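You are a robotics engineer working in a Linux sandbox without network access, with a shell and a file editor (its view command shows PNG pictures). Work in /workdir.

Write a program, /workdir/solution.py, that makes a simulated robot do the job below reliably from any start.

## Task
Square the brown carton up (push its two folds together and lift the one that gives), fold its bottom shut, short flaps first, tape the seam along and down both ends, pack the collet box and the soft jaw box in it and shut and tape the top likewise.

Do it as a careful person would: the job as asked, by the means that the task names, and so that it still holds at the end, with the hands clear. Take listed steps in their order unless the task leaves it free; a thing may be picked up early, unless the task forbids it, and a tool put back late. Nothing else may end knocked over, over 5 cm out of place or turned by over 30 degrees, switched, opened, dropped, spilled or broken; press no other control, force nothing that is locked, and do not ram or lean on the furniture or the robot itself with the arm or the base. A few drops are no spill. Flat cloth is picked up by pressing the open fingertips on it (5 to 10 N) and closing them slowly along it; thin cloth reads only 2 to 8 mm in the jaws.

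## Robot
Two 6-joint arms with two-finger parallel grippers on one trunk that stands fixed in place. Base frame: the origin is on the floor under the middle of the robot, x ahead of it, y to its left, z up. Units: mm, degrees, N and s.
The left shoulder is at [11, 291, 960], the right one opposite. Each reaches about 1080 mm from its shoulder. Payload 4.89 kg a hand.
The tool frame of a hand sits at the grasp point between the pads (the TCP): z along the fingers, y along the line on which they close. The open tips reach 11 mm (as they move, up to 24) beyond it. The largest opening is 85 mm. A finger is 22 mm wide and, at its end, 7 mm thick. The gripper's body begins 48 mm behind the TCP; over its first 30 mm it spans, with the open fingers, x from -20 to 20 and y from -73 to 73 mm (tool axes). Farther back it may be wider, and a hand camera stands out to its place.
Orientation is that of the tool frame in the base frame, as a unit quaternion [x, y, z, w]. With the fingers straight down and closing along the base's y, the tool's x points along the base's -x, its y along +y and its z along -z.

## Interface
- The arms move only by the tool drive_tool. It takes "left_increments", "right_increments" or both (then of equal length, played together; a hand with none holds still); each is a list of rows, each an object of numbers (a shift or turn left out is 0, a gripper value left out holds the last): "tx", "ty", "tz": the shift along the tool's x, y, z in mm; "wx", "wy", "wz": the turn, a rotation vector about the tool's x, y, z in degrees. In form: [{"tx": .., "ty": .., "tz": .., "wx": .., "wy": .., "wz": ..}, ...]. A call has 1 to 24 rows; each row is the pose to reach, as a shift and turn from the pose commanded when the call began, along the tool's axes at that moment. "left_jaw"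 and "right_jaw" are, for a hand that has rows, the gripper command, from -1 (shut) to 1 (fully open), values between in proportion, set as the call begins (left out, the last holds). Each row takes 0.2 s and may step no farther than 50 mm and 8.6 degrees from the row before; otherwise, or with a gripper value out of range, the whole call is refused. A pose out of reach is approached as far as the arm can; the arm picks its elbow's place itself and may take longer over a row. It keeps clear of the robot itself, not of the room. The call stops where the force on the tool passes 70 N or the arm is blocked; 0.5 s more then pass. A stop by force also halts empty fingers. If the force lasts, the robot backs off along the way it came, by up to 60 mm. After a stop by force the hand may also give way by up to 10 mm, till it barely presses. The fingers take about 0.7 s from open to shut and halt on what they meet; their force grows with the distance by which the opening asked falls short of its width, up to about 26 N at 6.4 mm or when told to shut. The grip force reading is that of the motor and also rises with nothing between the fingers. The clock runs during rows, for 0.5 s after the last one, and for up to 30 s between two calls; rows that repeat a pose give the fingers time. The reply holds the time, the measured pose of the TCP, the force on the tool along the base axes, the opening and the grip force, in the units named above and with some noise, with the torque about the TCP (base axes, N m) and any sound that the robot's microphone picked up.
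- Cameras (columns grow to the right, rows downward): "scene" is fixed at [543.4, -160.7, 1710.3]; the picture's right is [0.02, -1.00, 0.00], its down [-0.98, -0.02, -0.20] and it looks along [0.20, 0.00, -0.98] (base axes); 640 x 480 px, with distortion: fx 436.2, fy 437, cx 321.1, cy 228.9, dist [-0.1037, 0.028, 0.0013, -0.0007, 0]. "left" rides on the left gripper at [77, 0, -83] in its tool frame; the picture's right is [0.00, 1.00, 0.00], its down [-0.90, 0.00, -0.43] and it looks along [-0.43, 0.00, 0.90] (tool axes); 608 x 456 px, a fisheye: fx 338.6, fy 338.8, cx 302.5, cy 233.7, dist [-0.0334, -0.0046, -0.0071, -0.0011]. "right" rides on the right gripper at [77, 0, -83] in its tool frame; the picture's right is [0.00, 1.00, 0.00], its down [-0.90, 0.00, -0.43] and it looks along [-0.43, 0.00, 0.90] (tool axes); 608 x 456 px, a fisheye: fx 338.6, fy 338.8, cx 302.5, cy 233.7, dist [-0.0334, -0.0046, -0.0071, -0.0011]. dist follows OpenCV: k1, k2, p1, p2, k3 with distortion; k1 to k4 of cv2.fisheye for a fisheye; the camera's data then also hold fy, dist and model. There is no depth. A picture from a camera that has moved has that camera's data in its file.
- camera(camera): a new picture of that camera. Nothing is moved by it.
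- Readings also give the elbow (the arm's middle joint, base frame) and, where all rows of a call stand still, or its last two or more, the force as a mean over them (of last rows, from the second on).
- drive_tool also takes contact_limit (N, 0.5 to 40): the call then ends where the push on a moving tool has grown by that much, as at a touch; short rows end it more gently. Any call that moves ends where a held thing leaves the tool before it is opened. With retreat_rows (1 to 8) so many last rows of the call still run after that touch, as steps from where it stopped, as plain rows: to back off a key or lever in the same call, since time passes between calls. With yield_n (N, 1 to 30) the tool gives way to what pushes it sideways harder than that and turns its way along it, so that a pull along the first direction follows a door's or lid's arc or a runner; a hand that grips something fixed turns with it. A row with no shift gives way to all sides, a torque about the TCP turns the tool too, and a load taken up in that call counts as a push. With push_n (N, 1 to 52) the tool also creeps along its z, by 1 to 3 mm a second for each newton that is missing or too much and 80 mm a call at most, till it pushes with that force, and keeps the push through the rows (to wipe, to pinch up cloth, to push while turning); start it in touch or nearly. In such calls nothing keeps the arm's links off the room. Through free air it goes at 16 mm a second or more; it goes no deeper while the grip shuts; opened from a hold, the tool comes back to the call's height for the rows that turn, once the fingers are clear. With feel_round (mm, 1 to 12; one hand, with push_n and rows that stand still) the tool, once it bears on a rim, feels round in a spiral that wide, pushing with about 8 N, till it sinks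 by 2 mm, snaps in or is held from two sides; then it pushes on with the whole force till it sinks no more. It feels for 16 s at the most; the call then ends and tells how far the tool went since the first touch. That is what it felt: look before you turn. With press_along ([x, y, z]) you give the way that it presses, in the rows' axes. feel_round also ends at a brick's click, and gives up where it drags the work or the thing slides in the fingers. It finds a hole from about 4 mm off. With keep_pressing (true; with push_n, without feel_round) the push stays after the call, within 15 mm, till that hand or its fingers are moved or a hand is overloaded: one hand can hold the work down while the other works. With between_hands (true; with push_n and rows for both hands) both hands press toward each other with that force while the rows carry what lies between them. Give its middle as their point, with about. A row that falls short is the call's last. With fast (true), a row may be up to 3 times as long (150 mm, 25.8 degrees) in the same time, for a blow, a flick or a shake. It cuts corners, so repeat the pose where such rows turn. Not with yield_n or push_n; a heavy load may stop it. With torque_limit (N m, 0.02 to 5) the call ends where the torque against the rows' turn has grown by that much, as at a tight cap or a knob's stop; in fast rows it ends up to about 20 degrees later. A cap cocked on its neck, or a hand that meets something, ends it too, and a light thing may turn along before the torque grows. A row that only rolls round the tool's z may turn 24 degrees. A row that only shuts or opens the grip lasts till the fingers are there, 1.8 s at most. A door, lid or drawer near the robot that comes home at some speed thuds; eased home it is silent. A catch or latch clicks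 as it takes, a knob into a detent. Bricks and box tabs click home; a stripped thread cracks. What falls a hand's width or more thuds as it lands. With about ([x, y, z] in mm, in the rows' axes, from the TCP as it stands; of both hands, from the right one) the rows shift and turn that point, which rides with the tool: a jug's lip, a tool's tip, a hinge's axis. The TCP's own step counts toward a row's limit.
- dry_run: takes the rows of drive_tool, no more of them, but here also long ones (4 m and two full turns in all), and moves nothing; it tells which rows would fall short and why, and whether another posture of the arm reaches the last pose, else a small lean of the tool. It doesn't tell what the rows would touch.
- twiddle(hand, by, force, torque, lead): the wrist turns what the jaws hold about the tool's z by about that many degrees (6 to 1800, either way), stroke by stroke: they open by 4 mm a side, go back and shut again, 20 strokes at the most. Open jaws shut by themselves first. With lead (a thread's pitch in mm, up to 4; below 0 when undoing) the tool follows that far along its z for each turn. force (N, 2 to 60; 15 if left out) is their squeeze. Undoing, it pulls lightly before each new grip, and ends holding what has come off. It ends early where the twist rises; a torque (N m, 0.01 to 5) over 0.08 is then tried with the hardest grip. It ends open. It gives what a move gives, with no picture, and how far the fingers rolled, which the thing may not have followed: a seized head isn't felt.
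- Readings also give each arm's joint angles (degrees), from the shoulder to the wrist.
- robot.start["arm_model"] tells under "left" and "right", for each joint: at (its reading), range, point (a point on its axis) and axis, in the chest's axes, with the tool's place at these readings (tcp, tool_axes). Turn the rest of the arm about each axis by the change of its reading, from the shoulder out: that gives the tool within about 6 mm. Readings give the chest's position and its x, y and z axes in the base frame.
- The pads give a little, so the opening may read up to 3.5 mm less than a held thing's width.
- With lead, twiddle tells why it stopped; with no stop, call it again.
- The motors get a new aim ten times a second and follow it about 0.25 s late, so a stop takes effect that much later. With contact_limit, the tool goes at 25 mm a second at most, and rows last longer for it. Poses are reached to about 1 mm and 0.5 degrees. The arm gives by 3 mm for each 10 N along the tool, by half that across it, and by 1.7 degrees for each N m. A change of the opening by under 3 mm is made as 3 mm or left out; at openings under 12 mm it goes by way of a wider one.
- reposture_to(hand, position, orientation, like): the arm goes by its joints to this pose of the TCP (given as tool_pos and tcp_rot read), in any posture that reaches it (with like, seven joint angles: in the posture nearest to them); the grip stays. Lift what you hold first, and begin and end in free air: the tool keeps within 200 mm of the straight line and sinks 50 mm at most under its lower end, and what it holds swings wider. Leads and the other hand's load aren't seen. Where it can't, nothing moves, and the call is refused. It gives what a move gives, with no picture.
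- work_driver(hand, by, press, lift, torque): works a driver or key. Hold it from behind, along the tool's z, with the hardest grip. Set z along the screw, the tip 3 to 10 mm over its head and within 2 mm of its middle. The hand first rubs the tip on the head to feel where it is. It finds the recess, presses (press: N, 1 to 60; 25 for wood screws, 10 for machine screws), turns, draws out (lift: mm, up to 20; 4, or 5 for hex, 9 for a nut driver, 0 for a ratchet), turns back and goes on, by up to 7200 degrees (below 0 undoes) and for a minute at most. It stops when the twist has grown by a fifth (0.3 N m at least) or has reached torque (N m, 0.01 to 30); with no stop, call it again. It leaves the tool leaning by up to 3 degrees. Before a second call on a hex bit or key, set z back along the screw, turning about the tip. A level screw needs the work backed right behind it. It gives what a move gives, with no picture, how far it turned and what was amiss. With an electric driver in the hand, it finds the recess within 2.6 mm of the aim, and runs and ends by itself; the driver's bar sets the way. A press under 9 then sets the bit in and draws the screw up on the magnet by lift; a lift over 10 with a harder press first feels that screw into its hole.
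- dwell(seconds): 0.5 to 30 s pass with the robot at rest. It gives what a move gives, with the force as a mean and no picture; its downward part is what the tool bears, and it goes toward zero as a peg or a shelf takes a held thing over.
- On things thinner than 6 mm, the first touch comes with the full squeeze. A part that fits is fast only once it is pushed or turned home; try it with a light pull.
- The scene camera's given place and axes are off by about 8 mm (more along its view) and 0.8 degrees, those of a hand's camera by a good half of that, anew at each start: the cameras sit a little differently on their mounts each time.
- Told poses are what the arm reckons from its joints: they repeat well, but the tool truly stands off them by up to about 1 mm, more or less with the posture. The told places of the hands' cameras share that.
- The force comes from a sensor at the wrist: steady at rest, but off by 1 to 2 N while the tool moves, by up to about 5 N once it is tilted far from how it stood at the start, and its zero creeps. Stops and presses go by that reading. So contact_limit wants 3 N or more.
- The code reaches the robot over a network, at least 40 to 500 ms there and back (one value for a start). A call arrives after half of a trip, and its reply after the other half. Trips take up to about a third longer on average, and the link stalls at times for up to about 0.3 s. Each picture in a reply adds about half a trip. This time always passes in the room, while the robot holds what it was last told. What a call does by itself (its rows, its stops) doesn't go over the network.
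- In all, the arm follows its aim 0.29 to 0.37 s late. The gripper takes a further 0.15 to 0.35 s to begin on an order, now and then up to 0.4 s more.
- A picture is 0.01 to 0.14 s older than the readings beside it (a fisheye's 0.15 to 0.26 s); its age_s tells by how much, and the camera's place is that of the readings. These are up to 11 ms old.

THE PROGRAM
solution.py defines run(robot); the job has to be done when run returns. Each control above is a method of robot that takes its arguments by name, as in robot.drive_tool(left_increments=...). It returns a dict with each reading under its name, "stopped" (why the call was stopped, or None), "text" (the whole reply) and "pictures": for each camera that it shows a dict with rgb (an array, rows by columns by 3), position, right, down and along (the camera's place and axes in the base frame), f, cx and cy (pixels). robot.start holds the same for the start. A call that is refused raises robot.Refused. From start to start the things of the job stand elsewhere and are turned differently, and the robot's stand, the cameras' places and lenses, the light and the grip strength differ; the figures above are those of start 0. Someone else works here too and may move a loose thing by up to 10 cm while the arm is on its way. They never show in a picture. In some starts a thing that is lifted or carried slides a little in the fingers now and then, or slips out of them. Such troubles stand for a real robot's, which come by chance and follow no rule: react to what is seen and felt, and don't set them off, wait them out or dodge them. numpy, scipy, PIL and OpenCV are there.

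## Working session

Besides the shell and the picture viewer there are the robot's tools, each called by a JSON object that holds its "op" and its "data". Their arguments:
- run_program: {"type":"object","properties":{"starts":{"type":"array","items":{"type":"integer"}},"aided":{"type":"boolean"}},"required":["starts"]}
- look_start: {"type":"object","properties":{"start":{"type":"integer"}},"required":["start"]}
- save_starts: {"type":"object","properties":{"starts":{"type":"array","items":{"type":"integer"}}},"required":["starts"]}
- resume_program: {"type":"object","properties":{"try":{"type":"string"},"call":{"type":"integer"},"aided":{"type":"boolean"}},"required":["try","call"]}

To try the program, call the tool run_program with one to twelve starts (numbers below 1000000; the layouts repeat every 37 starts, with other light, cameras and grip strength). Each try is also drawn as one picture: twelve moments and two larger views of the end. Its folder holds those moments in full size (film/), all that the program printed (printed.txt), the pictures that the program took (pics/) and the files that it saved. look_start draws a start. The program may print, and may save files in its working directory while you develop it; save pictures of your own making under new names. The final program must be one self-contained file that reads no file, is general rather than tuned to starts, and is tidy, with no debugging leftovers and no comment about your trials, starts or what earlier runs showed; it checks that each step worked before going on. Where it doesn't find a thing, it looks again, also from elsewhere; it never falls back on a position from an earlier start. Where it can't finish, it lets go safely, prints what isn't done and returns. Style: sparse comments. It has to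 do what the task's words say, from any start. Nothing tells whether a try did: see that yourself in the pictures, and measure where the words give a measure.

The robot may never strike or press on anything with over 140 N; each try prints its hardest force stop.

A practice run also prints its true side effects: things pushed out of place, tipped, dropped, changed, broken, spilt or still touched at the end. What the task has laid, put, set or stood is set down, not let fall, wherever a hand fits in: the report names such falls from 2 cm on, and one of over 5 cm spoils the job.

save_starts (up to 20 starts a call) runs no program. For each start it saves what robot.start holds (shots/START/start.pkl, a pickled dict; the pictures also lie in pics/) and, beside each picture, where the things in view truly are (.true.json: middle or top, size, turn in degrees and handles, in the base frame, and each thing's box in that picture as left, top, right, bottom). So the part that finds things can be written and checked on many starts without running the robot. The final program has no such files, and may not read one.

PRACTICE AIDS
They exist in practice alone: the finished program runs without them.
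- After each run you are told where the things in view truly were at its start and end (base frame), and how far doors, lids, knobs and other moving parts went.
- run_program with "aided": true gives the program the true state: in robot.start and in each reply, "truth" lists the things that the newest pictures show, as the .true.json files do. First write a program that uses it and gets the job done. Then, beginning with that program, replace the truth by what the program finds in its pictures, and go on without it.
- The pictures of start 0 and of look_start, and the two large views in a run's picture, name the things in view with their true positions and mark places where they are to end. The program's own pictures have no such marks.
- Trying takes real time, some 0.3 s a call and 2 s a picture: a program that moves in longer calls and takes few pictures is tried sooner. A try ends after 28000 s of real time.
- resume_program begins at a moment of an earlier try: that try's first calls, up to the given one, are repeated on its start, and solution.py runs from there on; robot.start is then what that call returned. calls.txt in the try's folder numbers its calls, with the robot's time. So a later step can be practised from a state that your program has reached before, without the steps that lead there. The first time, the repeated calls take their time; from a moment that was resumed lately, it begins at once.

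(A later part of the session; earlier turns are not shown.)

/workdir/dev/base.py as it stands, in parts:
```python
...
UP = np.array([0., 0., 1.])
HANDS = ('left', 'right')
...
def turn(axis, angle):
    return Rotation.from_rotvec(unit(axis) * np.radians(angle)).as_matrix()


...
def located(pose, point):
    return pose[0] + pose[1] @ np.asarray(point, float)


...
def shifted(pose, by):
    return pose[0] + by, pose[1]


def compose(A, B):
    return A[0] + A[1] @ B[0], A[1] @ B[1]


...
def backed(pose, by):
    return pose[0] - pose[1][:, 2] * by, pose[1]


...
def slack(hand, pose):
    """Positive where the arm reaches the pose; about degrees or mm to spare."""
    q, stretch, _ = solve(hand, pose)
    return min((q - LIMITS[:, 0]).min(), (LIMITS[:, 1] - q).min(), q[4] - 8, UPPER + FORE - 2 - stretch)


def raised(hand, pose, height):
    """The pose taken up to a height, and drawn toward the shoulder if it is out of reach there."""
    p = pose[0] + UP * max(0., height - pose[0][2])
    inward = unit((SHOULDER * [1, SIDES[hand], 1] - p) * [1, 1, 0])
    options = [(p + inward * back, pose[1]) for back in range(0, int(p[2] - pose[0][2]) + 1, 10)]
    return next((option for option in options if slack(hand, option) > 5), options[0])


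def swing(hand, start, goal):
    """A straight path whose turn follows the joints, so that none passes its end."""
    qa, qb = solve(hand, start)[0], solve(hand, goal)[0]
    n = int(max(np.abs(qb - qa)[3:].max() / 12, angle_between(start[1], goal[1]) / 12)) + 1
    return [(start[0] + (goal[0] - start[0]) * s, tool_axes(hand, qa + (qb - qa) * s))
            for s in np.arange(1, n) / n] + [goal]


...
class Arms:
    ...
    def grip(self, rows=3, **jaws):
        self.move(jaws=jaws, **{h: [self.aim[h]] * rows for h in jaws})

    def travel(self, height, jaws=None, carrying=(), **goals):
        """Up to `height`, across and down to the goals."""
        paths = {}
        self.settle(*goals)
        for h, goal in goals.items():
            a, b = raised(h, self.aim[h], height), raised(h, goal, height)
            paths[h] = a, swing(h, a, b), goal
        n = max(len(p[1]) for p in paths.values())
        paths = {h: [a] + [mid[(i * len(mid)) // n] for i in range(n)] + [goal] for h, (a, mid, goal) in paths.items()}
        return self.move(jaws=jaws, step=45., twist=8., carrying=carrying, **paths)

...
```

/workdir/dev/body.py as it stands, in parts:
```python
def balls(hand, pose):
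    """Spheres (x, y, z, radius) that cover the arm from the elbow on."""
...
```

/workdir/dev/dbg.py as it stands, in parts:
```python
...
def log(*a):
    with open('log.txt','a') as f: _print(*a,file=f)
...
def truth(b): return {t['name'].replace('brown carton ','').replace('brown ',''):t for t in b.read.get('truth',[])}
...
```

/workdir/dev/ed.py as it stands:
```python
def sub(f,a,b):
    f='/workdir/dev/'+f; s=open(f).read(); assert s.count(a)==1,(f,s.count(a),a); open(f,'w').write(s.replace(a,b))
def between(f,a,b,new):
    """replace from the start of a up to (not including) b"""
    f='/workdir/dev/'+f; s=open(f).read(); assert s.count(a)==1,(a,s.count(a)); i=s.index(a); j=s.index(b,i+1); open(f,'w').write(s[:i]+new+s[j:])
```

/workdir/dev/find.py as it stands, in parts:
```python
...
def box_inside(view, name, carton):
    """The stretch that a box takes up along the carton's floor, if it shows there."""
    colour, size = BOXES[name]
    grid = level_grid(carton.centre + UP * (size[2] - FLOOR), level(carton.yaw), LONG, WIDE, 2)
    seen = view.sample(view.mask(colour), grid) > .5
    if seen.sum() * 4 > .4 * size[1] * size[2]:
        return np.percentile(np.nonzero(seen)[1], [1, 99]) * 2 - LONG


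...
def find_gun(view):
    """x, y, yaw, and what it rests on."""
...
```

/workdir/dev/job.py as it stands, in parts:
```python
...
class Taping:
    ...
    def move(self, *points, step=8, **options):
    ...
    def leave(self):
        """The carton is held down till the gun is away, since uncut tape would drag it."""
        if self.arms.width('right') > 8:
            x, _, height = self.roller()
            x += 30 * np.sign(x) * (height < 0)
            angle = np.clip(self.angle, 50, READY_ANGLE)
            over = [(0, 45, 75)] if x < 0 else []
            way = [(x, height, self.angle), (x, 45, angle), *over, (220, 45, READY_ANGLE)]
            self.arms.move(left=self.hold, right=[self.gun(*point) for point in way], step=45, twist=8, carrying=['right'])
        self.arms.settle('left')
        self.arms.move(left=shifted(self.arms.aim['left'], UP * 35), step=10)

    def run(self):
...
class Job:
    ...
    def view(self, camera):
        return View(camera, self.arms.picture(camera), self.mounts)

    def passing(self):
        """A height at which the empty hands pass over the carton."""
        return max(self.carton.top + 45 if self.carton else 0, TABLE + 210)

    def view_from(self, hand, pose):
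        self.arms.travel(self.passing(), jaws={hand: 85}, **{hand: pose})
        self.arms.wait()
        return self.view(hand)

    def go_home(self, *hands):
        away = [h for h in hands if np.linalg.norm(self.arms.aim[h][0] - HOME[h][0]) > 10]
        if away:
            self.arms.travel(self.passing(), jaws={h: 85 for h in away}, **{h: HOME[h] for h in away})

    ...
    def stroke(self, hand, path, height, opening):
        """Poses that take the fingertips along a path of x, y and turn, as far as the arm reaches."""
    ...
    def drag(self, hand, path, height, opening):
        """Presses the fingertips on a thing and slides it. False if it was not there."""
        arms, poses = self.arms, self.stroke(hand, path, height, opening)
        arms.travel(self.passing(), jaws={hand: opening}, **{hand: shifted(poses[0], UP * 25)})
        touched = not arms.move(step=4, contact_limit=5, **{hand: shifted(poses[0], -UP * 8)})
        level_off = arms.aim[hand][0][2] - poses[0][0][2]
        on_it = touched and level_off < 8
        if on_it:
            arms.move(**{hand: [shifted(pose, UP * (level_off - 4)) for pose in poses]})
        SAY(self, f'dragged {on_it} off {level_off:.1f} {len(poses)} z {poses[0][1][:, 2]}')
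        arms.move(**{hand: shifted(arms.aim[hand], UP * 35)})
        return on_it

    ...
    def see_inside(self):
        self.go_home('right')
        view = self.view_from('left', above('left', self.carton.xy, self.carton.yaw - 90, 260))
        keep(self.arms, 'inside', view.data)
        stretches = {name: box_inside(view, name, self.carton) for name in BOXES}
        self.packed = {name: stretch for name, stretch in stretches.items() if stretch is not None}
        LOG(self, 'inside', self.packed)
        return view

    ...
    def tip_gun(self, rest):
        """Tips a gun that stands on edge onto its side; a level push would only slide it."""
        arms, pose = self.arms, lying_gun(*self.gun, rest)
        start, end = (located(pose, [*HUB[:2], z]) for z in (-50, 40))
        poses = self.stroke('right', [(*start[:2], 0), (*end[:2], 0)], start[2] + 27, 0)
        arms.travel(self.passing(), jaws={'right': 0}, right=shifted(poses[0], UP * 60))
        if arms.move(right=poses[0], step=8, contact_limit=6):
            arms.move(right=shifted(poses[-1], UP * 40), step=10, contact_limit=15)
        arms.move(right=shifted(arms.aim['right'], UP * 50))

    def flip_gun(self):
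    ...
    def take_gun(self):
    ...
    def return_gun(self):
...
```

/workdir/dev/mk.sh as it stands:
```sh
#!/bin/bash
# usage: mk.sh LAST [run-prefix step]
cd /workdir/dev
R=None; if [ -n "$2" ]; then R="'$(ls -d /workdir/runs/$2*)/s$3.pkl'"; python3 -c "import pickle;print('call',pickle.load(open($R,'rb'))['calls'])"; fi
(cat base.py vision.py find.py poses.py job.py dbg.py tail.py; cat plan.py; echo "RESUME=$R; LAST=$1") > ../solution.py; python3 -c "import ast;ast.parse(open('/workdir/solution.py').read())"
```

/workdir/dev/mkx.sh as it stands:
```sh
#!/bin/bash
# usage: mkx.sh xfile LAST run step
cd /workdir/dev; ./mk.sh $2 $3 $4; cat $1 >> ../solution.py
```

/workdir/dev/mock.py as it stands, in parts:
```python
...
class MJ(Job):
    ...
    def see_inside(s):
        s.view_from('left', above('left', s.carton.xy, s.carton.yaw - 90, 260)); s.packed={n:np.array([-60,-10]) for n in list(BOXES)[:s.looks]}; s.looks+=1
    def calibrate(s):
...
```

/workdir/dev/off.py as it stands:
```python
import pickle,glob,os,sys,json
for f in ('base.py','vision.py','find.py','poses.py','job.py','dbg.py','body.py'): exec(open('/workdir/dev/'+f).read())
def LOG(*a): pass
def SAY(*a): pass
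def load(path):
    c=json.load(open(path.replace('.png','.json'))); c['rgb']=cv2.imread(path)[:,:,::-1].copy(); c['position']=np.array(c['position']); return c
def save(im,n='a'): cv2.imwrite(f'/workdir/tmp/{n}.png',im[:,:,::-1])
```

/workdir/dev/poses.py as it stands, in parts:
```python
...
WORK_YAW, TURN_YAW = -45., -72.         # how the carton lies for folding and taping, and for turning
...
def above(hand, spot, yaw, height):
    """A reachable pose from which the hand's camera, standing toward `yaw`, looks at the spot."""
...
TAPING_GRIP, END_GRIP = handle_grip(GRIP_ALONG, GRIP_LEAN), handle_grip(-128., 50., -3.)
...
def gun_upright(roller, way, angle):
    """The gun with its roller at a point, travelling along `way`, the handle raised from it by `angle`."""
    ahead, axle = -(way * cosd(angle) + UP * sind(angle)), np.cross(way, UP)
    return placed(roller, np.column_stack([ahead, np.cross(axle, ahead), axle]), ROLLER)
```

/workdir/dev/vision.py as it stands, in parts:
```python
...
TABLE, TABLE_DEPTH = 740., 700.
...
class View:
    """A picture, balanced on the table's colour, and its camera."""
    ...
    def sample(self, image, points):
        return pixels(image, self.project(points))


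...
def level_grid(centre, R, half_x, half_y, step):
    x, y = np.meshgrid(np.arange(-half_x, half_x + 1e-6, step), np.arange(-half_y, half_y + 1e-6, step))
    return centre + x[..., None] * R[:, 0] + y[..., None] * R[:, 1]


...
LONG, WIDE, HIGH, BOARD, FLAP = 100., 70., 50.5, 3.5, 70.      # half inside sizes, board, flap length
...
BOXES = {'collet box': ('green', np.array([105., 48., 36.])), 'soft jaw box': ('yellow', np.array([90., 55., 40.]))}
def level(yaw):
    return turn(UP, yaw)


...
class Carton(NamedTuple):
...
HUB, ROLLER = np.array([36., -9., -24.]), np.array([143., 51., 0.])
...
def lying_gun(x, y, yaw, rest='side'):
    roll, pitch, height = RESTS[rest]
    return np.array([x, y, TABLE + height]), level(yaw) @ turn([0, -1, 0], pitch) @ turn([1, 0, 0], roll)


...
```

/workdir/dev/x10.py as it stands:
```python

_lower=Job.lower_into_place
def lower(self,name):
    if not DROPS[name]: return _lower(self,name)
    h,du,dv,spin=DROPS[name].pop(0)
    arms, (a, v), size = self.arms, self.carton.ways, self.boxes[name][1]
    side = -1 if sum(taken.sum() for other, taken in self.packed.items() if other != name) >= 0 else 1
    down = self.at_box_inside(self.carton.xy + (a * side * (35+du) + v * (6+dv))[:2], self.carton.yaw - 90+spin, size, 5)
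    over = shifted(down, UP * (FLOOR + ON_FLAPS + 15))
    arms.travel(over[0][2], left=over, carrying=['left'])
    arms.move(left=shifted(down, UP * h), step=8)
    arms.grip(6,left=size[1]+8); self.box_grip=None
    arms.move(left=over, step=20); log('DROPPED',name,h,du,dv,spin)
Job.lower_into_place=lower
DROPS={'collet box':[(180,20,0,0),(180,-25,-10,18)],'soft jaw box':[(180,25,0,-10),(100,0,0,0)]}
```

{"op": "resume_program", "data": {"try": "051_start222", "call": 251, "aided": true}}

```text
start 222: the program ran to its end; ended at 827 s after 100 calls; force stops 0; side effects: collet box was dropped, not set down; soft jaw box was dropped, not set down; collet box was let fall 18 cm into its place; soft jaw box was let fall 18 cm into its place; picture: runs/059_start222/film.png
truly, at the start (base frame, mm): brown carton middle [745.0, -153.0, 742.0], turned -17.0 degrees; collet box middle [561.0, -58.0, 758.0], turned -160.0 degrees; brown carton inside top [732.0, -195.0, 813.0], turned -17.0 degrees; soft jaw box middle [651.0, 144.0, 760.0], turned 19.0 degrees; brown carton left bottom flap middle [692.0, -223.0, 748.0], turned to 0.0 degrees (shut 90.0, open 0.0); brown carton left top flap middle [740.0, -65.0, 748.0], turned to 0.0 degrees (shut 90.0, open 0.0); brown carton front bottom flap middle [719.0, -235.0, 742.0], turned to 0.0 degrees (shut 90.0, open 0.0); brown carton front top flap middle [770.0, -70.0, 742.0], turned to 0.0 degrees (shut 90.0, open 0.0); brown carton back bottom flap middle [853.0, -276.0, 751.0], turned to 0.0 degrees (shut 90.0, open 0.0); brown carton left wall middle [716.0, -144.0, 748.0], turned to 2.0 degrees (shut 90.0, open 0.0); brown carton back wall middle [878.0, -193.0, 751.0], turned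 to 178.0 degrees (shut 90.0, open 0.0); leaflet middle [995.0, 104.0, 873.0], turned -38.0 degrees; red tape gun middle [991.0, -352.0, 769.0], turned 50.0 degrees; brown carton back top flap middle [904.0, -111.0, 751.0], turned to 0.0 degrees (shut 90.0, open 0.0)
truly, at the end (base frame, mm): brown carton middle [724.0, -18.0, 792.0], turned -45.0 degrees; collet box middle [652.0, -39.0, 766.0], turned -136.0 degrees; brown carton inside top [673.0, -69.0, 749.0], turned -45.0 degrees; soft jaw box middle [744.0, -111.0, 776.0], turned 46.0 degrees; brown carton back top flap middle [616.0, -132.0, 878.0], turned to -25.5 degrees (shut 90.0, open 0.0); brown carton right top flap middle [747.0, -141.0, 876.0], turned to 1.4 degrees (shut 90.0, open 0.0); brown carton left top flap middle [604.0, 4.0, 876.0], turned to -1.3 degrees (shut 90.0, open 0.0); brown carton front top flap middle [735.0, -7.0, 876.0], turned to -22.1 degrees (shut 90.0, open 0.0); brown carton back wall middle [626.0, -123.0, 795.0], turned to 92.3 degrees (shut 90.0, open 0.0); brown carton right wall middle [747.0, -143.0, 794.0], turned to 87.7 degrees (shut 90.0, open 0.0); brown carton left wall middle [603.0, 2.0, 794.0], turned to 87.7 degrees (shut 90.0, open 0.0); brown carton back bottom flap middle [651.0, -98.0, 744.0], turned to 90.0 degrees (shut 90.0, open 0.0); brown carton right bottom flap middle [720.0, -119.0, 747.0], turned to 89.7 degrees (shut 90.0, open 0.0); brown carton left bottom flap middle [629.0, -23.0, 747.0], turned to 89.7 degrees (shut 90.0, open 0.0); brown carton front bottom flap middle [698.0, -43.0, 742.0], turned to 89.0 degrees (shut 90.0, open 0.0); leaflet middle [995.0, 104.0, 873.0], turned -38.0 degrees
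truly, parts that move: brown carton left bottom flap turns from 90 (shut) to 0 (open) degrees: 0 at the start, 0 to 89.9 on the way, 89.7 at the end; brown carton left top flap turns from 90 (shut) to 0 (open) degrees: 0 at the start, -1.5 to 0 on the way, -1.3 at the end; brown carton front bottom flap turns from 90 (shut) to 0 (open) degrees: 0 at the start, 0 to 90.2 on the way, 89 at the end; brown carton front top flap turns from 90 (shut) to 0 (open) degrees: 0 at the start, -42.8 to 0.9 on the way, -22.1 at the end; brown carton back bottom flap turns from 90 (shut) to 0 (open) degrees: 0 at the start, 0 to 90.2 on the way, 90 at the end; brown carton left wall turns from 90 (shut) to 0 (open) degrees: 2 at the start, 2 to 87.7 on the way, 87.7 at the end; brown carton back wall turns from 90 (shut) to 0 (open) degrees: 178 at the start, 92.3 to 178 on the way, 92.3 at the end; brown carton back top flap turns from 90 (shut) to 0 (open) degrees: 0 at the start, -48.5 to 0.2 on the way, -25.5 at the end
The soft jaw box fell into the carton and could not be set down again.
all done
```

```bash
cd /workdir; cut -c1-190 runs/059*/log.txt
```

```text
== 7 pack call 251
  bent True t591 L [-0.3 -6.6  1.3] R [0.  6.1 1.9] btf=-48 ftf=-42 lw=88 c=[721, -19, 792] y=-46 t=90
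carton t604 n261 3 [672.9 -70.5 -45.5  93.4 -28.   -3.5 -21.5   1.1] 96 0.05 | true [672.5 -70.5] btf=-26 ftf=-23 lw=88 c=[721, -18, 792] y=-45 t=90
inside t618 n266 {} 
collet box t622 n269 (array([610.1, 323. ,  45.2]), array([105.,  48.,  36.])) [610.0, 325.0, 758.0] 
  took 48.0 t638 L [-1.5  0.3 -2.3] R [ 1.  -0.8 -1. ] ftf=-23 lw=88 c=[721, -18, 792] y=-45 t=90
  MSG t 651.7 heard thud
DROPPED collet box 180 20 0 0
carton t661 n284 3 [678.8 -74.5 -46.8  93.6 -28.2  -1.6 -20.5   1.4] 107 0.07 | true [678. -75.] btf=-26 ftf=-22 lw=88 c=[728, -24, 792] y=-47 t=90
inside t675 n289 {'collet box': array([-80., -30.])} 
fallen t675 n289 collet box (array([644.3, -30.1,  41.1]), array([105.,  48.,  36.])) [644.0, -29.0, 765.0] 
  retook 53.5 t688 L [-1.6  0.7  1.2] R [ 0.9 -0.5 -0.6] btf=-26 ftf=-22 lw=88 c=[730, -25, 792] y=-47 t=90
  MSG t 694.4 heard thud
DROPPED collet box 180 -25 -10 18
carton t704 n301 3 [673.4 -73.9 -46.7  93.9 -27.1  -5.5 -21.8  -2.3] 98 0.1 | true [673.  -73.5] btf=-26 ftf=-22 lw=88 c=[723, -22, 792] y=-46 t=90
inside t718 n306 {'collet box': array([-50.,  18.])} 
fallen t718 n306 collet box (array([661.2, -61.1,  62.3]), array([105.,  48.,  36.])) [661.0, -60.0, 764.0] 
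  retook 48.5 t731 L [-1.6  0.4  0.3] R [ 1.3 -0.4 -0.6] btf=-26 ftf=-22 lw=88 c=[723, -22, 792] y=-46 t=90
  put [ 0.8 -0.1  0.1] t745 L [-1.4  0.7  0.8] R [ 1.1 -0.6 -0.9] btf=-26 ftf=-22 lw=88 c=[723, -22, 792] y=-46 t=90
carton t757 n319 3 [674.  -73.6 -46.3  93.5 -27.6  -1.7 -20.7  -4.4] 95 0.08 | true [673.  -73.5] btf=-26 ftf=-22 lw=88 c=[723, -22, 792] y=-46 t=90
inside t770 n324 {'collet box': array([-62., -14.])} 
soft jaw box t775 n327 (array([630.8, 195.2,  44.7]), array([90., 55., 40.])) [630.0, 197.0, 760.0] 
  took 55.2 t784 L [-1.5  0.5 -4.4] R [ 0.8 -0.5 -1. ] btf=-26 ftf=-22 lw=88 c=[723, -22, 792] y=-46 t=90
DROPPED soft jaw box 180 25 0 -10
carton t800 n340 3 [678.3 -71.8 -45.1  93.4 -28.2  -4.6 -21.4  -8.7] 101 0.13 | true [676.5 -72.5] btf=-26 ftf=-22 lw=88 c=[726, -20, 792] y=-45 t=89
inside t814 n345 {'collet box': array([-62., -14.]), 'soft jaw box': array([-62., 100.])} 
fallen t814 n345 soft jaw box (array([ 746.7, -114.3,   46.3]), array([90., 40., 55.])) [746.0, -113.0, 776.0] 
inside t827 n351 {'collet box': array([-64., -16.]), 'soft jaw box': array([-64., 100.])} 
== 8 fold_top call 351
```

```bash
cd /workdir/dev; cat > /tmp/e.py <<'EOF'
exec(open('/workdir/dev/ed.py').read())
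sub('find.py','''"""The stretch that a box takes up along the carton's floor, if it shows there."""''','''"""How far along the carton's floor a box lies from the middle, if it shows there."""''')
sub('find.py',"return np.percentile(np.nonzero(seen)[1], [1, 99]) * 2 - LONG","return np.median(np.nonzero(seen)[1]) * 2 - LONG")
sub('job.py',"sum(taken.sum() for other, taken in self.packed.items() if other != name) >= 0","sum(along for other, along in self.packed.items() if other != name) >= 0")
sub('job.py',"""        stretches = {name: box_inside(view, name, self.carton) for name in BOXES}
        self.packed = {name: stretch for name, stretch in stretches.items() if stretch is not None}
""","""        places = {name: box_inside(view, name, self.carton) for name in BOXES}
        self.packed = {name: along for name, along in places.items() if along is not None}
""")
sub('mock.py',"s.packed={n:np.array([-60,-10]) for n","s.packed={n:-35. for n")
EOF
python3 /tmp/e.py; cd ..; python3 - <<'EOF'
exec(open('/workdir/dev/off.py').read())
st=pickle.load(open(f'/workdir/runs/051_start222/s10.pkl','rb')); c=Carton(*st['carton']); print(c.xy,st['gun'],st['gun_home'])
a,v=level(WORK_YAW)[:,:2].T
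for du,dv in ((300,0),(330,40)):
  for yaw in range(-180,180,30):
    for roll in (50,-50,65,-65):
      for pitch in (0,-30):
        p=np.array([*c.xy,TABLE+130])+a*du+v*dv
        g=(p,level(yaw)@turn([0,-1,0],pitch)@turn([1,0,0],roll)); h=compose(g,TAPING_GRIP)
        B=balls('right',h); z=(B[:,2]-B[:,3])[:37].min()-TABLE
        if slack('right',h)>8 and z>25: print(du,dv,yaw,roll,pitch,round(slack('right',h)),round(z))
EOF
```

```text
[674.7 -72.4] [ 992.5 -352.5   50.1] [ 990.7 -352.    50.1]
```

```bash
cd /workdir; python3 - <<'EOF'
exec(open('/workdir/dev/off.py').read())
st=pickle.load(open(f'/workdir/runs/051_start222/s10.pkl','rb')); c=Carton(*st['carton'])
a,v=level(WORK_YAW)[:,:2].T
for du,dv,hz in ((300,40,170),(330,100,200)):
  for yaw in range(-180,180,30):
    for roll in (60,-60,80,-80):
      for pitch in (-20,-45):
        p=np.array([*c.xy,TABLE+hz])+a*du+v*dv
        g=(p,level(yaw)@turn([0,-1,0],pitch)@turn([1,0,0],roll)); h=compose(g,TAPING_GRIP)
        B=balls('right',h); z=(B[:,2]-B[:,3])[:37].min()-TABLE
        if slack('right',h)>3: print(du,dv,yaw,roll,pitch,round(slack('right',h)),round(z))
g=gun_upright(np.array([*c.xy,TABLE+150])+a*220,-a,128); print(g[1].round(2))
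EOF
```

```text
300 40 -120 -80 -45 10 89
300 40 -90 -60 -45 24 20
300 40 -90 -80 -20 36 2
300 40 -90 -80 -45 42 72
300 40 -60 -60 -20 26 -57
300 40 -60 -60 -45 41 20
300 40 -60 -80 -20 37 2
300 40 -60 -80 -45 51 71
300 40 -30 -60 -20 19 -56
300 40 -30 -60 -45 35 20
300 40 -30 -80 -20 36 2
300 40 -30 -80 -45 40 72
300 40 0 60 -45 10 42
300 40 0 -60 -20 16 -38
300 40 0 -60 -45 17 20
300 40 0 -80 -20 4 2
300 40 0 -80 -45 7 108
300 40 30 60 -20 26 -26
300 40 30 60 -45 44 42
300 40 30 80 -20 34 36
300 40 30 80 -45 32 98
300 40 30 -80 -45 14 129
300 40 60 60 -20 21 -28
300 40 60 60 -45 37 42
300 40 60 80 -20 38 36
300 40 60 80 -45 53 96
300 40 90 60 -20 23 -23
300 40 90 60 -45 32 42
300 40 90 80 -20 41 36
300 40 90 80 -45 50 96
300 40 120 80 -20 9 36
300 40 120 80 -45 16 108
300 40 150 80 -45 6 154
330 100 -90 -80 -20 29 32
330 100 -90 -80 -45 41 102
330 100 -60 -60 -20 29 -27
330 100 -60 -60 -45 41 50
330 100 -60 -80 -20 43 32
330 100 -60 -80 -45 51 101
330 100 -30 -60 -20 32 -27
330 100 -30 -60 -45 46 50
330 100 -30 -80 -20 44 32
330 100 -30 -80 -45 42 102
330 100 0 -60 -20 13 -11
330 100 0 -60 -45 20 50
330 100 0 -80 -20 7 32
330 100 0 -80 -45 9 128
330 100 30 60 -20 30 4
330 100 30 60 -45 42 72
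330 100 30 80 -20 33 66
330 100 30 80 -45 32 128
330 100 60 60 -20 33 2
330 100 60 60 -45 48 72
330 100 60 80 -20 47 66
330 100 60 80 -45 53 126
330 100 90 60 -20 31 6
330 100 90 60 -45 34 72
330 100 90 80 -20 45 66
330 100 90 80 -45 52 126
330 100 120 80 -20 12 66
330 100 120 80 -45 18 135
[[-0.4 -0.6  0.7]
 [ 0.4  0.6  0.7]
 [-0.8  0.6 -0. ]]
```

```bash
cd /workdir/dev; cat > x11.py <<'EOF'

def gun_truth(self):
    t=truth(self.arms).get('red tape gun',{})
    return f"{t.get('centre')} yaw {t.get('yaw')} tilt {t.get('tilt')}"
def drops(self):
    arms=self.arms; a,v=level(WORK_YAW)[:,:2].T
    while DROPS:
        self.take_gun(); du,dv,yaw,roll=DROPS.pop(0)
        p=np.array([*self.carton.xy,TABLE+165])+a*du+v*dv
        h=compose((p,level(yaw)@turn([0,-1,0],-42)@turn([1,0,0],roll)),self.gun_grip)
        arms.move(right=[shifted(q,UP*40) for q in swing('right',arms.aim['right'],h)]+[h],step=30,twist=8)
        arms.grip(6,right=70); self.gun_grip=None
        arms.move(right=shifted(backed(arms.aim['right'],40),UP*90))
        self.go_home(*HANDS); r=find_gun(self.view('scene'))
        log('DROP',du,dv,yaw,roll,'->',r,gun_truth(self)); print('DROP',r)
    self.return_gun()
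Job.turn_over=Job.finish=drops
DROPS=[(300,40,60,60),(330,60,110,70),(330,100,-60,-62)]
EOF
./mkx.sh x11.py 11 051_start222 10
```

```text
call 417
```

{"op": "resume_program", "data": {"try": "051_start222", "call": 417, "aided": true}}

```text
start 222: the program ran to its end; ended at 1324 s after 125 calls; force stops 2, the hardest at 90 N; side effects: none; picture: runs/060_start222/film.png
truly, at the start (base frame, mm): brown carton middle [745.0, -153.0, 742.0], turned -17.0 degrees; collet box middle [561.0, -58.0, 758.0], turned -160.0 degrees; brown carton inside top [732.0, -195.0, 813.0], turned -17.0 degrees; soft jaw box middle [651.0, 144.0, 760.0], turned 19.0 degrees; brown carton left bottom flap middle [692.0, -223.0, 748.0], turned to 0.0 degrees (shut 90.0, open 0.0); brown carton left top flap middle [740.0, -65.0, 748.0], turned to 0.0 degrees (shut 90.0, open 0.0); brown carton front bottom flap middle [719.0, -235.0, 742.0], turned to 0.0 degrees (shut 90.0, open 0.0); brown carton front top flap middle [770.0, -70.0, 742.0], turned to 0.0 degrees (shut 90.0, open 0.0); brown carton back bottom flap middle [853.0, -276.0, 751.0], turned to 0.0 degrees (shut 90.0, open 0.0); brown carton left wall middle [716.0, -144.0, 748.0], turned to 2.0 degrees (shut 90.0, open 0.0); brown carton back wall middle [878.0, -193.0, 751.0], turned to 178.0 degrees (shut 90.0, open 0.0); leaflet middle [995.0, 104.0, 873.0], turned -38.0 degrees; red tape gun middle [991.0, -352.0, 769.0], turned 50.0 degrees; brown carton back top flap middle [904.0, -111.0, 751.0], turned to 0.0 degrees (shut 90.0, open 0.0)
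truly, at the end (base frame, mm): brown carton middle [718.0, -16.0, 792.0], turned -44.0 degrees; brown carton left top flap middle [624.0, -23.0, 839.0], turned to 90.0 degrees (shut 90.0, open 0.0); brown carton left wall middle [597.0, 1.0, 792.0], turned to 87.7 degrees (shut 90.0, open 0.0); brown carton front top flap middle [694.0, -42.0, 843.0], turned to 90.3 degrees (shut 90.0, open 0.0); brown carton back top flap middle [648.0, -98.0, 843.0], turned to 90.3 degrees (shut 90.0, open 0.0); brown carton back wall middle [623.0, -123.0, 792.0], turned to 92.3 degrees (shut 90.0, open 0.0); brown carton right top flap middle [718.0, -116.0, 839.0], turned to 90.0 degrees (shut 90.0, open 0.0); red tape gun middle [998.0, -351.0, 769.0], turned 49.0 degrees; brown carton right wall middle [744.0, -140.0, 792.0], turned to 87.7 degrees (shut 90.0, open 0.0)
truly, parts that move: brown carton left bottom flap turns from 90 (shut) to 0 (open) degrees: 0 at the start, 0 to 89.8 on the way, 89.7 at the end; brown carton left top flap turns from 90 (shut) to 0 (open) degrees: 0 at the start, 0 to 127.8 on the way, 90 at the end; brown carton front bottom flap turns from 90 (shut) to 0 (open) degrees: 0 at the start, 0 to 90.2 on the way, 90 at the end; brown carton front top flap turns from 90 (shut) to 0 (open) degrees: 0 at the start, -41.4 to 90.4 on the way, 90.3 at the end; brown carton back bottom flap turns from 90 (shut) to 0 (open) degrees: 0 at the start, 0 to 90.1 on the way, 90.1 at the end; brown carton left wall turns from 90 (shut) to 0 (open) degrees: 2 at the start, 2 to 87.7 on the way, 87.7 at the end; brown carton back wall turns from 90 (shut) to 0 (open) degrees: 178 at the start, 92.3 to 178 on the way, 92.3 at the end; brown carton back top flap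 turns from 90 (shut) to 0 (open) degrees: 0 at the start, -49.3 to 90.4 on the way, 90.3 at the end
DROP (array([ 817.7, -311.9,   54.4]), 'roll')
DROP None
TROUBLE 1193.4 the right arm fell short
TROUBLE 1279.0 a move was stopped
all done
```

```bash
cd /workdir; cut -c1-190 runs/060*/log.txt
```

```text
== 10 finish call 417
gun t992 n420 (array([1001.6, -394.2,  138.9]), 'roll') [1002.0, -394.0, 789.0] 138.0 
gun t1022 n429 (array([1083.9, -316.1,  114.9]), 'side') [1085.0, -316.0, 769.0] 115.0 
  dragged True off 0.4 20 z [ 0.6  0.1 -0.8] t1034 L [ 0.4 -0.6 -0.1] R [0.8 1.9 5.2] lw=88 c=[717, -20, 792] y=-44 t=90
gun t1041 n436 (array([ 995.7, -350.2,   54.2]), 'side') [996.0, -350.0, 769.0] 54.0 
grip t1064 n444 [-43.8  29.1   1.    1.6] 34 0.0 {'yaw': 129.0, 'tilt': 93} 
DROP 300 40 60 60 -> (array([ 817.7, -311.9,   54.4]), 'roll') None yaw None tilt None
gun t1093 n455 None None None 
gun t1099 n458 (array([ 815.4, -310.1,   54.1]), 'roll') [817.0, -311.0, 788.0] 54.0 
gun t1129 n467 (array([ 901.4, -383.3,   40. ]), 'side') [902.0, -384.0, 769.0] 40.0 
grip t1154 n475 [-45.6  34.4   0.9   1.5] 35 0.0 {'yaw': 120.0, 'tilt': 97} 
DROP 330 60 110 70 -> None None yaw None tilt None
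gun t1171 n483 (array([ 926.8, -375.9,  107.7]), 'roll') [927.0, -374.0, 789.0] 107.0 
  MSG t 1193.4 right hand out of reach, approached as far as the arm can row 1 (row 1: joint 3 at its end (1 is at the shoulder); short by 9.0 mm and 0.0 degrees)
TROUBLE t1193 n489 the right arm fell short 
  MSG t 1197.4 right hand out of reach, approached as far as the arm can row 2 (row 2: joint 3 at its end (1 is at the shoulder); short by 11.0 mm and 0.0 degrees)
carton t1215 n500 3 [669.6 -74.  -45.4  93.3  90.8  89.9  87.9  89.9] 85 0.19 | true [669. -73.] lw=88 c=[717, -20, 792] y=-44 t=90
gun t1222 n503 (array([1028.6, -345.2,   85.1]), 'side') [1030.0, -345.0, 769.0] 85.0 
gun t1251 n514 (array([ 995.1, -350.1,   49.2]), 'side') [996.0, -350.0, 769.0] 49.0 
grip t1275 n522 [-41.9  27.3   0.8   1.4] 34 0.0 {'yaw': 132.0, 'tilt': 92} 
  STOP t 1279.0 stopped in row 17 (right hand): the arm was blocked (forearm on someth
TROUBLE t1279 n523 a move was stopped 
  laid [ 0.  0. -3.] t1291 L [ 0.6 -0.8 -0.2] R [-1.1  0.9 -2.5] lw=88 c=[718, -16, 792] y=-44 t=90
carton t1316 n539 3 [672.2 -69.5 -43.7  92.3  91.7  89.9  91.5  89.7] 98 0.16 | true [670.5 -69.5] lw=88 c=[718, -16, 792] y=-44 t=90
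gun t1324 n542 (array([ 998. , -351.1,   49.5]), 'side') [998.0, -351.0, 769.0] 49.0 
== 11 end call 542
```

```bash
cd /workdir/dev; cat > /tmp/e.py <<'EOF'
exec(open('/workdir/dev/ed.py').read())
sub('base.py','''    def travel(self, height,''','''    def lift(self, hand, by, **options):
        self.move(**{hand: raised(hand, self.aim[hand], self.aim[hand][0][2] + by)}, **options)

    def travel(self, height,''')
sub('job.py',"        arms.move(**{hand: shifted(arms.aim[hand], UP * 35)})\n","        arms.lift(hand, 35)\n")
sub('job.py',"        arms.move(right=shifted(arms.aim['right'], UP * 50))\n","        arms.lift('right', 50)\n")
sub('job.py',"        self.arms.move(left=shifted(self.arms.aim['left'], UP * 35), step=10)\n","        self.arms.lift('left', 35, step=10)\n")
EOF
python3 /tmp/e.py; cat > x11.py <<'EOF'

def gun_truth(self):
    t=truth(self.arms).get('red tape gun',{})
    return f"{t.get('centre')} yaw {t.get('yaw')} tilt {t.get('tilt')}"
def drops(self):
    arms=self.arms; a,v=level(WORK_YAW)[:,:2].T
    while DROPS:
        self.take_gun(); du,dv,yaw,roll=DROPS.pop(0)
        p=np.array([*self.carton.xy,TABLE+165])+a*du+v*dv
        h=compose((p,level(yaw)@turn([0,-1,0],-42)@turn([1,0,0],roll)),self.gun_grip)
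        arms.move(right=[shifted(q,UP*40) for q in swing('right',arms.aim['right'],h)]+[h],step=30,twist=8)
        arms.grip(6,right=70); self.gun_grip=None
        arms.move(right=shifted(backed(arms.aim['right'],40),UP*90))
        r=find_gun(self.view_from('right',above('right',p,200,300)))
        log('DROP',du,dv,yaw,roll,'->',r,gun_truth(self)); print('DROP',r)
        if r and r[1] in('roll','roller'):
            self.gun=r[0]; pose = lying_gun(*self.gun, r[1])
            start, end = (located(pose, [*HUB[:2], z]) for z in (50, -40))
            poses = self.stroke('right', [(*start[:2], 0), (*end[:2], 0)], start[2] + 27, 0)
            arms.travel(self.passing(), jaws={'right': 0}, right=shifted(poses[0], UP * 60))
            if arms.move(right=poses[0], step=8, contact_limit=6):
                arms.move(right=shifted(poses[-1], UP * 40), step=10, contact_limit=15)
            arms.lift('right',50)
    self.return_gun()
Job.turn_over=Job.finish=drops
DROPS=[(340,60,60,60),(370,60,110,70)]
EOF
./mkx.sh x11.py 11 051_start222 10
```

```text
call 417
```

{"op": "resume_program", "data": {"try": "051_start222", "call": 417, "aided": true}}

```text
start 222: the program ran to its end; ended at 1864 s after 309 calls; force stops 0; side effects: none; picture: runs/061_start222/film.png
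truly, at the start (base frame, mm): brown carton middle [745.0, -153.0, 742.0], turned -17.0 degrees; collet box middle [561.0, -58.0, 758.0], turned -160.0 degrees; brown carton inside top [732.0, -195.0, 813.0], turned -17.0 degrees; soft jaw box middle [651.0, 144.0, 760.0], turned 19.0 degrees; brown carton left bottom flap middle [692.0, -223.0, 748.0], turned to 0.0 degrees (shut 90.0, open 0.0); brown carton left top flap middle [740.0, -65.0, 748.0], turned to 0.0 degrees (shut 90.0, open 0.0); brown carton front bottom flap middle [719.0, -235.0, 742.0], turned to 0.0 degrees (shut 90.0, open 0.0); brown carton front top flap middle [770.0, -70.0, 742.0], turned to 0.0 degrees (shut 90.0, open 0.0); brown carton back bottom flap middle [853.0, -276.0, 751.0], turned to 0.0 degrees (shut 90.0, open 0.0); brown carton left wall middle [716.0, -144.0, 748.0], turned to 2.0 degrees (shut 90.0, open 0.0); brown carton back wall middle [878.0, -193.0, 751.0], turned to 178.0 degrees (shut 90.0, open 0.0); leaflet middle [995.0, 104.0, 873.0], turned -38.0 degrees; red tape gun middle [991.0, -352.0, 769.0], turned 50.0 degrees; brown carton back top flap middle [904.0, -111.0, 751.0], turned to 0.0 degrees (shut 90.0, open 0.0)
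truly, at the end (base frame, mm): brown carton middle [716.0, -18.0, 792.0], turned -44.0 degrees; brown carton left top flap middle [621.0, -24.0, 839.0], turned to 90.0 degrees (shut 90.0, open 0.0); brown carton left wall middle [595.0, 0.0, 792.0], turned to 87.7 degrees (shut 90.0, open 0.0); brown carton front top flap middle [691.0, -44.0, 843.0], turned to 90.4 degrees (shut 90.0, open 0.0); brown carton back top flap middle [645.0, -99.0, 843.0], turned to 90.4 degrees (shut 90.0, open 0.0); brown carton back wall middle [620.0, -125.0, 792.0], turned to 92.3 degrees (shut 90.0, open 0.0); brown carton right top flap middle [714.0, -118.0, 839.0], turned to 90.0 degrees (shut 90.0, open 0.0); brown carton right wall middle [741.0, -142.0, 792.0], turned to 87.7 degrees (shut 90.0, open 0.0); red tape gun middle [993.0, -351.0, 769.0], turned 50.0 degrees
truly, parts that move: brown carton left bottom flap turns from 90 (shut) to 0 (open) degrees: 0 at the start, 0 to 0 on the way, 0 at the end; brown carton left top flap turns from 90 (shut) to 0 (open) degrees: 0 at the start, 0 to 90.1 on the way, 90 at the end; brown carton front bottom flap turns from 90 (shut) to 0 (open) degrees: 0 at the start, 0 to 0 on the way, 0 at the end; brown carton front top flap turns from 90 (shut) to 0 (open) degrees: 0 at the start, 0 to 90.4 on the way, 90.4 at the end; brown carton back bottom flap turns from 90 (shut) to 0 (open) degrees: 0 at the start, 0 to 90.1 on the way, 90 at the end; brown carton left wall turns from 90 (shut) to 0 (open) degrees: 2 at the start, 2 to 87.7 on the way, 87.7 at the end; brown carton back wall turns from 90 (shut) to 0 (open) degrees: 178 at the start, 92.3 to 178 on the way, 92.3 at the end; brown carton back top flap turns from 90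 (shut) to 0 (open) degrees: 0 at the start, 0 to 90.4 on the way, 90.4 at the end
DROP (array([ 859.6, -333.8,   57.4]), 'roll')
TROUBLE 1353.4 the tape gun is not seen lying on its side
TROUBLE 1533.2 the tape gun is not seen lying on its side
DROP (array([ 937.4, -402.1,  102.7]), 'roll')
all done
```

```bash
cd /workdir; cut -c1-170 runs/061*/log.txt
```

```text
== 10 finish call 417
gun t992 n420 (array([1002.7, -395.1,  138.7]), 'roll') [1002.0, -394.0, 789.0] 138.0 
gun t1021 n429 (array([1084.1, -317.2,  113.6]), 'side') [1085.0, -317.0, 769.0] 114.0 
  dragged True off 0.3 19 z [ 0.6  0.1 -0.8] t1034 L [ 0.6 -0.4 -0.2] R [1.9 1.8 5.6] lw=88 c=[717, -20, 792] y=-44 t=90
gun t1041 n436 (array([ 997.8, -349.2,   55.5]), 'side') [999.0, -349.0, 769.0] 55.0 
  STOP t 1059.7 stopped in row 18 (right hand): the held thing left the tool; the comm
gun t1069 n446 (array([1108. , -234.7,  157.4]), 'side') [1110.0, -234.0, 769.0] 158.0 
  dragged True off 0.4 24 z [ 0.5  0.3 -0.8] t1082 L [ 0.1 -0.5 -0.6] R [-0.2  1.6  6.2] lw=88 c=[717, -20, 792] y=-44 t=90
gun t1089 n453 (array([1021.7, -334.7,   76.8]), 'side') [1023.0, -334.0, 769.0] 77.0 
gun t1119 n464 (array([ 991. , -352.8,   49.7]), 'side') [991.0, -353.0, 769.0] 50.0 
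grip t1142 n472 [-43.4  31.4   0.8   1.5] 34 0.0 {'yaw': 125.0, 'tilt': 95} 
DROP 340 60 60 60 -> (array([ 859.6, -333.8,   57.4]), 'roll') [859.0, -333.0, 789.0] yaw 57.0 tilt 90
gun t1185 n487 (array([ 759.6, -284.9,   55. ]), 'wrong side') [757.0, -285.0, 767.0] 54.0 
  dragged True off 5.7 18 z [ 0.2  0.2 -0.9] t1201 L [ 0.8 -0.6 -0.1] R [-2.4 -1.1  4.5] lw=88 c=[716, -18, 792] y=-44 t=90
gun t1212 n496 (array([ 931. , -285.9,  -44.9]), 'wrong side') [931.0, -283.0, 767.0] -47.0 
  dragged True off 5.6 27 z [ 0.1 -0.3 -0.9] t1231 L [ 0.8 -0.6 -0.2] R [-0.6  1.4  5.5] lw=88 c=[716, -18, 792] y=-44 t=90
gun t1237 n505 (array([ 928.3, -299.1,  -16.6]), 'wrong side') [928.0, -298.0, 767.0] -18.0 
  dragged True off 6.4 20 z [ 0.2 -0.3 -0.9] t1253 L [ 0.6 -0.8 -0.2] R [-1.8 -1.7  3.2] lw=88 c=[716, -18, 792] y=-44 t=90
gun t1258 n513 (array([ 929.4, -302.1,  -12.4]), 'wrong side') [928.0, -300.0, 767.0] -14.0 
  dragged True off 6.1 19 z [ 0.2 -0.3 -0.9] t1272 L [ 0.6 -0.8 -0.4] R [-1.3 -1.2  4.1] lw=88 c=[716, -18, 792] y=-44 t=90
gun t1278 n520 (array([ 929.3, -306. ,   -5.6]), 'wrong side') [929.0, -304.0, 767.0] -7.0 
  dragged True off 6.1 17 z [ 0.2 -0.3 -0.9] t1292 L [ 0.6 -0.4 -0.4] R [-1.8 -0.9  3.5] lw=88 c=[716, -18, 792] y=-44 t=90
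gun t1299 n527 (array([ 933. , -314.2,    3.8]), 'wrong side') [932.0, -313.0, 767.0] 2.0 
  dragged True off 6.3 15 z [ 0.2 -0.3 -0.9] t1314 L [ 0.6 -0.3 -0.6] R [-0.9 -1.3  3. ] lw=88 c=[716, -18, 792] y=-44 t=90
gun t1320 n535 (array([ 935.7, -318.3,    7.3]), 'wrong side') [934.0, -317.0, 767.0] 6.0 
  dragged True off 6.7 14 z [ 0.2 -0.3 -0.9] t1333 L [ 0.6 -0.4 -0.4] R [-1.3 -1.5  3. ] lw=88 c=[716, -18, 792] y=-44 t=90
gun t1339 n542 (array([ 938.9, -322.3,   12.6]), 'wrong side') [938.0, -321.0, 767.0] 11.0 
  dragged True off 6.4 13 z [ 0.2 -0.2 -0.9] t1352 L [ 0.2 -0.2  0.1] R [-1.6 -1.2  3.4] lw=88 c=[716, -18, 792] y=-44 t=90
TROUBLE t1353 n546 the tape gun is not seen lying on its side 
carton t1374 n557 3 [668.  -72.4 -45.1  93.2  91.4  90.   90.   90. ] 88 0.19 | true [668. -71.] lw=88 c=[716, -18, 792] y=-44 t=90
gun t1381 n560 (array([ 940.3, -319.4,    7.9]), 'wrong side') [938.0, -318.0, 767.0] 7.0 
  dragged True off 6.1 14 z [ 0.2 -0.2 -0.9] t1394 L [ 0.3 -0.4 -0.1] R [-1.7 -0.9  3.8] lw=88 c=[716, -18, 792] y=-44 t=90
gun t1400 n567 (array([ 937.1, -317.1,    6.8]), 'wrong side') [936.0, -316.0, 767.0] 5.0 
  dragged True off 6.4 14 z [ 0.2 -0.3 -0.9] t1414 L [ 0.4 -0.6  0.3] R [-1.8 -1.6  2.3] lw=88 c=[716, -18, 792] y=-44 t=90
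gun t1421 n574 (array([ 939.4, -320.2,   11.4]), 'wrong side') [939.0, -319.0, 767.0] 10.0 
  dragged True off 6.1 13 z [ 0.2 -0.2 -0.9] t1436 L [ 0.5 -0.5  0. ] R [-1.3 -1.2  2.4] lw=88 c=[716, -18, 792] y=-44 t=90
gun t1441 n582 (array([ 940.7, -317.4,    6.6]), 'wrong side') [939.0, -316.0, 767.0] 6.0 
  dragged True off 5.9 14 z [ 0.2 -0.2 -0.9] t1453 L [ 0.5 -0.5  0.2] R [-1.8 -1.1  4.3] lw=88 c=[716, -18, 792] y=-44 t=90
gun t1459 n589 (array([ 938.8, -316.1,    5. ]), 'wrong side') [938.0, -315.0, 767.0] 4.0 
  dragged True off 6.5 15 z [ 0.2 -0.2 -0.9] t1473 L [ 0.4 -0.6  0.4] R [-1.8 -0.7  3.9] lw=88 c=[716, -18, 792] y=-44 t=90
gun t1479 n596 (array([ 937.6, -316.2,    4.5]), 'wrong side') [937.0, -315.0, 767.0] 3.0 
  dragged True off 6.3 15 z [ 0.2 -0.3 -0.9] t1495 L [ 0.4 -0.7 -0.1] R [-1.3 -1.5  3.2] lw=88 c=[716, -18, 792] y=-44 t=90
gun t1501 n604 (array([ 941.1, -322.1,   11.1]), 'wrong side') [939.0, -321.0, 767.0] 10.0 
  dragged True off 6.2 13 z [ 0.2 -0.2 -0.9] t1513 L [ 0.6 -0.5 -0.1] R [-2.3 -1.2  3.2] lw=88 c=[716, -18, 792] y=-44 t=90
gun t1519 n611 (array([ 939.5, -321. ,   10.2]), 'wrong side') [938.0, -320.0, 767.0] 9.0 
  dragged True off 6.2 13 z [ 0.2 -0.2 -0.9] t1532 L [ 0.7 -0.4  0.2] R [-1.8 -0.5  3.6] lw=88 c=[716, -18, 792] y=-44 t=90
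TROUBLE t1533 n615 the tape gun is not seen lying on its side 
carton t1552 n625 3 [669.4 -71.4 -44.3  92.3  92.1  90.   94.1  90. ] 98 0.12 | true [668. -71.] lw=88 c=[716, -18, 792] y=-44 t=90
gun t1559 n628 (array([ 939.7, -320.3,    8.6]), 'wrong side') [938.0, -319.0, 767.0] 8.0 
  dragged True off 6.8 14 z [ 0.2 -0.2 -0.9] t1571 L [ 0.2 -0.6  0.4] R [-1.6 -0.9  3.5] lw=88 c=[716, -18, 792] y=-44 t=90
gun t1577 n635 (array([ 936.6, -319.6,    8.3]), 'wrong side') [936.0, -318.0, 767.0] 7.0 
  dragged True off 6.0 14 z [ 0.2 -0.3 -0.9] t1591 L [ 0.5 -0.2  0.4] R [-1.1 -0.8  2.4] lw=88 c=[716, -18, 792] y=-44 t=90
gun t1598 n642 (array([ 952.5, -337.4,   26.2]), 'wrong side') [951.0, -337.0, 767.0] 25.0 
  hanging 22.0 60 t1620 L [ 0.6 -0.5  0.4] R [-2.1  0.  -4.8] lw=88 c=[716, -18, 792] y=-44 t=90
  trailed [0. 0. 0.] t1636 L [ 0.6 -0.4  0.5] R [-2.3 -1.  18.4] lw=88 c=[716, -18, 792] y=-44 t=90
gun t1649 n656 (array([ 993.5, -352.9,   50.9]), 'side') [994.0, -353.0, 769.0] 51.0 
  STOP t 1669.8 stopped in row 22 (right hand): the held thing left the tool; the comm
gun t1679 n666 (array([1042. , -164.3,  174.2]), 'side') [1044.0, -163.0, 769.0] 175.0 
  dragged True off 0.6 37 z [ 0.3  0.5 -0.8] t1696 L [ 0.8 -0.6  0.7] R [-2.5  0.5  5. ] lw=88 c=[716, -18, 792] y=-44 t=90
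gun t1704 n674 (array([1070.2, -341.8,  116.2]), 'side') [1071.0, -343.0, 769.0] 116.0 
  dragged True off 0.5 20 z [ 0.6  0.1 -0.8] t1716 L [ 0.8 -0.6  0.5] R [2.2 0.5 5.2] lw=88 c=[716, -18, 792] y=-44 t=90
gun t1723 n681 (array([1002. , -357.2,   63.1]), 'side') [1003.0, -357.0, 769.0] 63.0 
grip t1745 n689 [-44.1  29.1   0.9   1.4] 32 0.0 {'yaw': 130.0, 'tilt': 93} 
DROP 370 60 110 70 -> (array([ 937.4, -402.1,  102.7]), 'roll') [937.0, -401.0, 789.0] yaw 102.0 tilt 90
gun t1788 n704 (array([ 815.3, -435.9,  141. ]), 'wrong side') [813.0, -437.0, 767.0] 141.0 
  dragged True off 7.1 34 z [ 0.   0.3 -0.9] t1806 L [ 0.6 -0.2  0.2] R [-1.7 -1.8  3. ] lw=88 c=[716, -18, 792] y=-44 t=90
gun t1812 n712 (array([ 953.8, -327.6,   21.3]), 'wrong side') [952.0, -327.0, 767.0] 21.0 
  hanging 22.0 60 t1832 L [ 0.8 -0.4  0.2] R [-2.   0.6 -3.8] lw=88 c=[716, -18, 792] y=-44 t=90
  trailed [0. 0. 0.] t1849 L [ 0.8 -0.4 -0.1] R [-0.9 -2.  19. ] lw=88 c=[716, -18, 792] y=-44 t=90
gun t1864 n726 (array([ 992.9, -349.8,   50.8]), 'side') [993.0, -351.0, 769.0] 50.0 
== 11 end call 726
```

```bash
cd /workdir; python3 - <<'EOF'
exec(open('/workdir/dev/off.py').read())
fs=[f for f in sorted(glob.glob('runs/061*/pics/*_right.png'))]
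st=pickle.load(open(f'/workdir/runs/051_start222/s10.pkl','rb'))
ims=[]
for f in fs[8:12:3]:
    v=View('right',load(f),st['mounts']); r=find_gun(v); print(f,r)
    P=lying_gun(*r[0],r[1]); g=level_grid(P[0]+UP*28,level(r[0][2]),180,90,.5)
    ims.append((v.sample(v.rgb,g).clip(0,1)*255).astype(np.uint8)[::-1])
save(np.hstack(ims))
EOF
```

```text
runs/061_start222/pics/537_right.png (array([ 859.6, -333.8,   57.4]), 'roll')
runs/061_start222/pics/565_right.png (array([ 928.3, -299.1,  -16.6]), 'wrong side')
```

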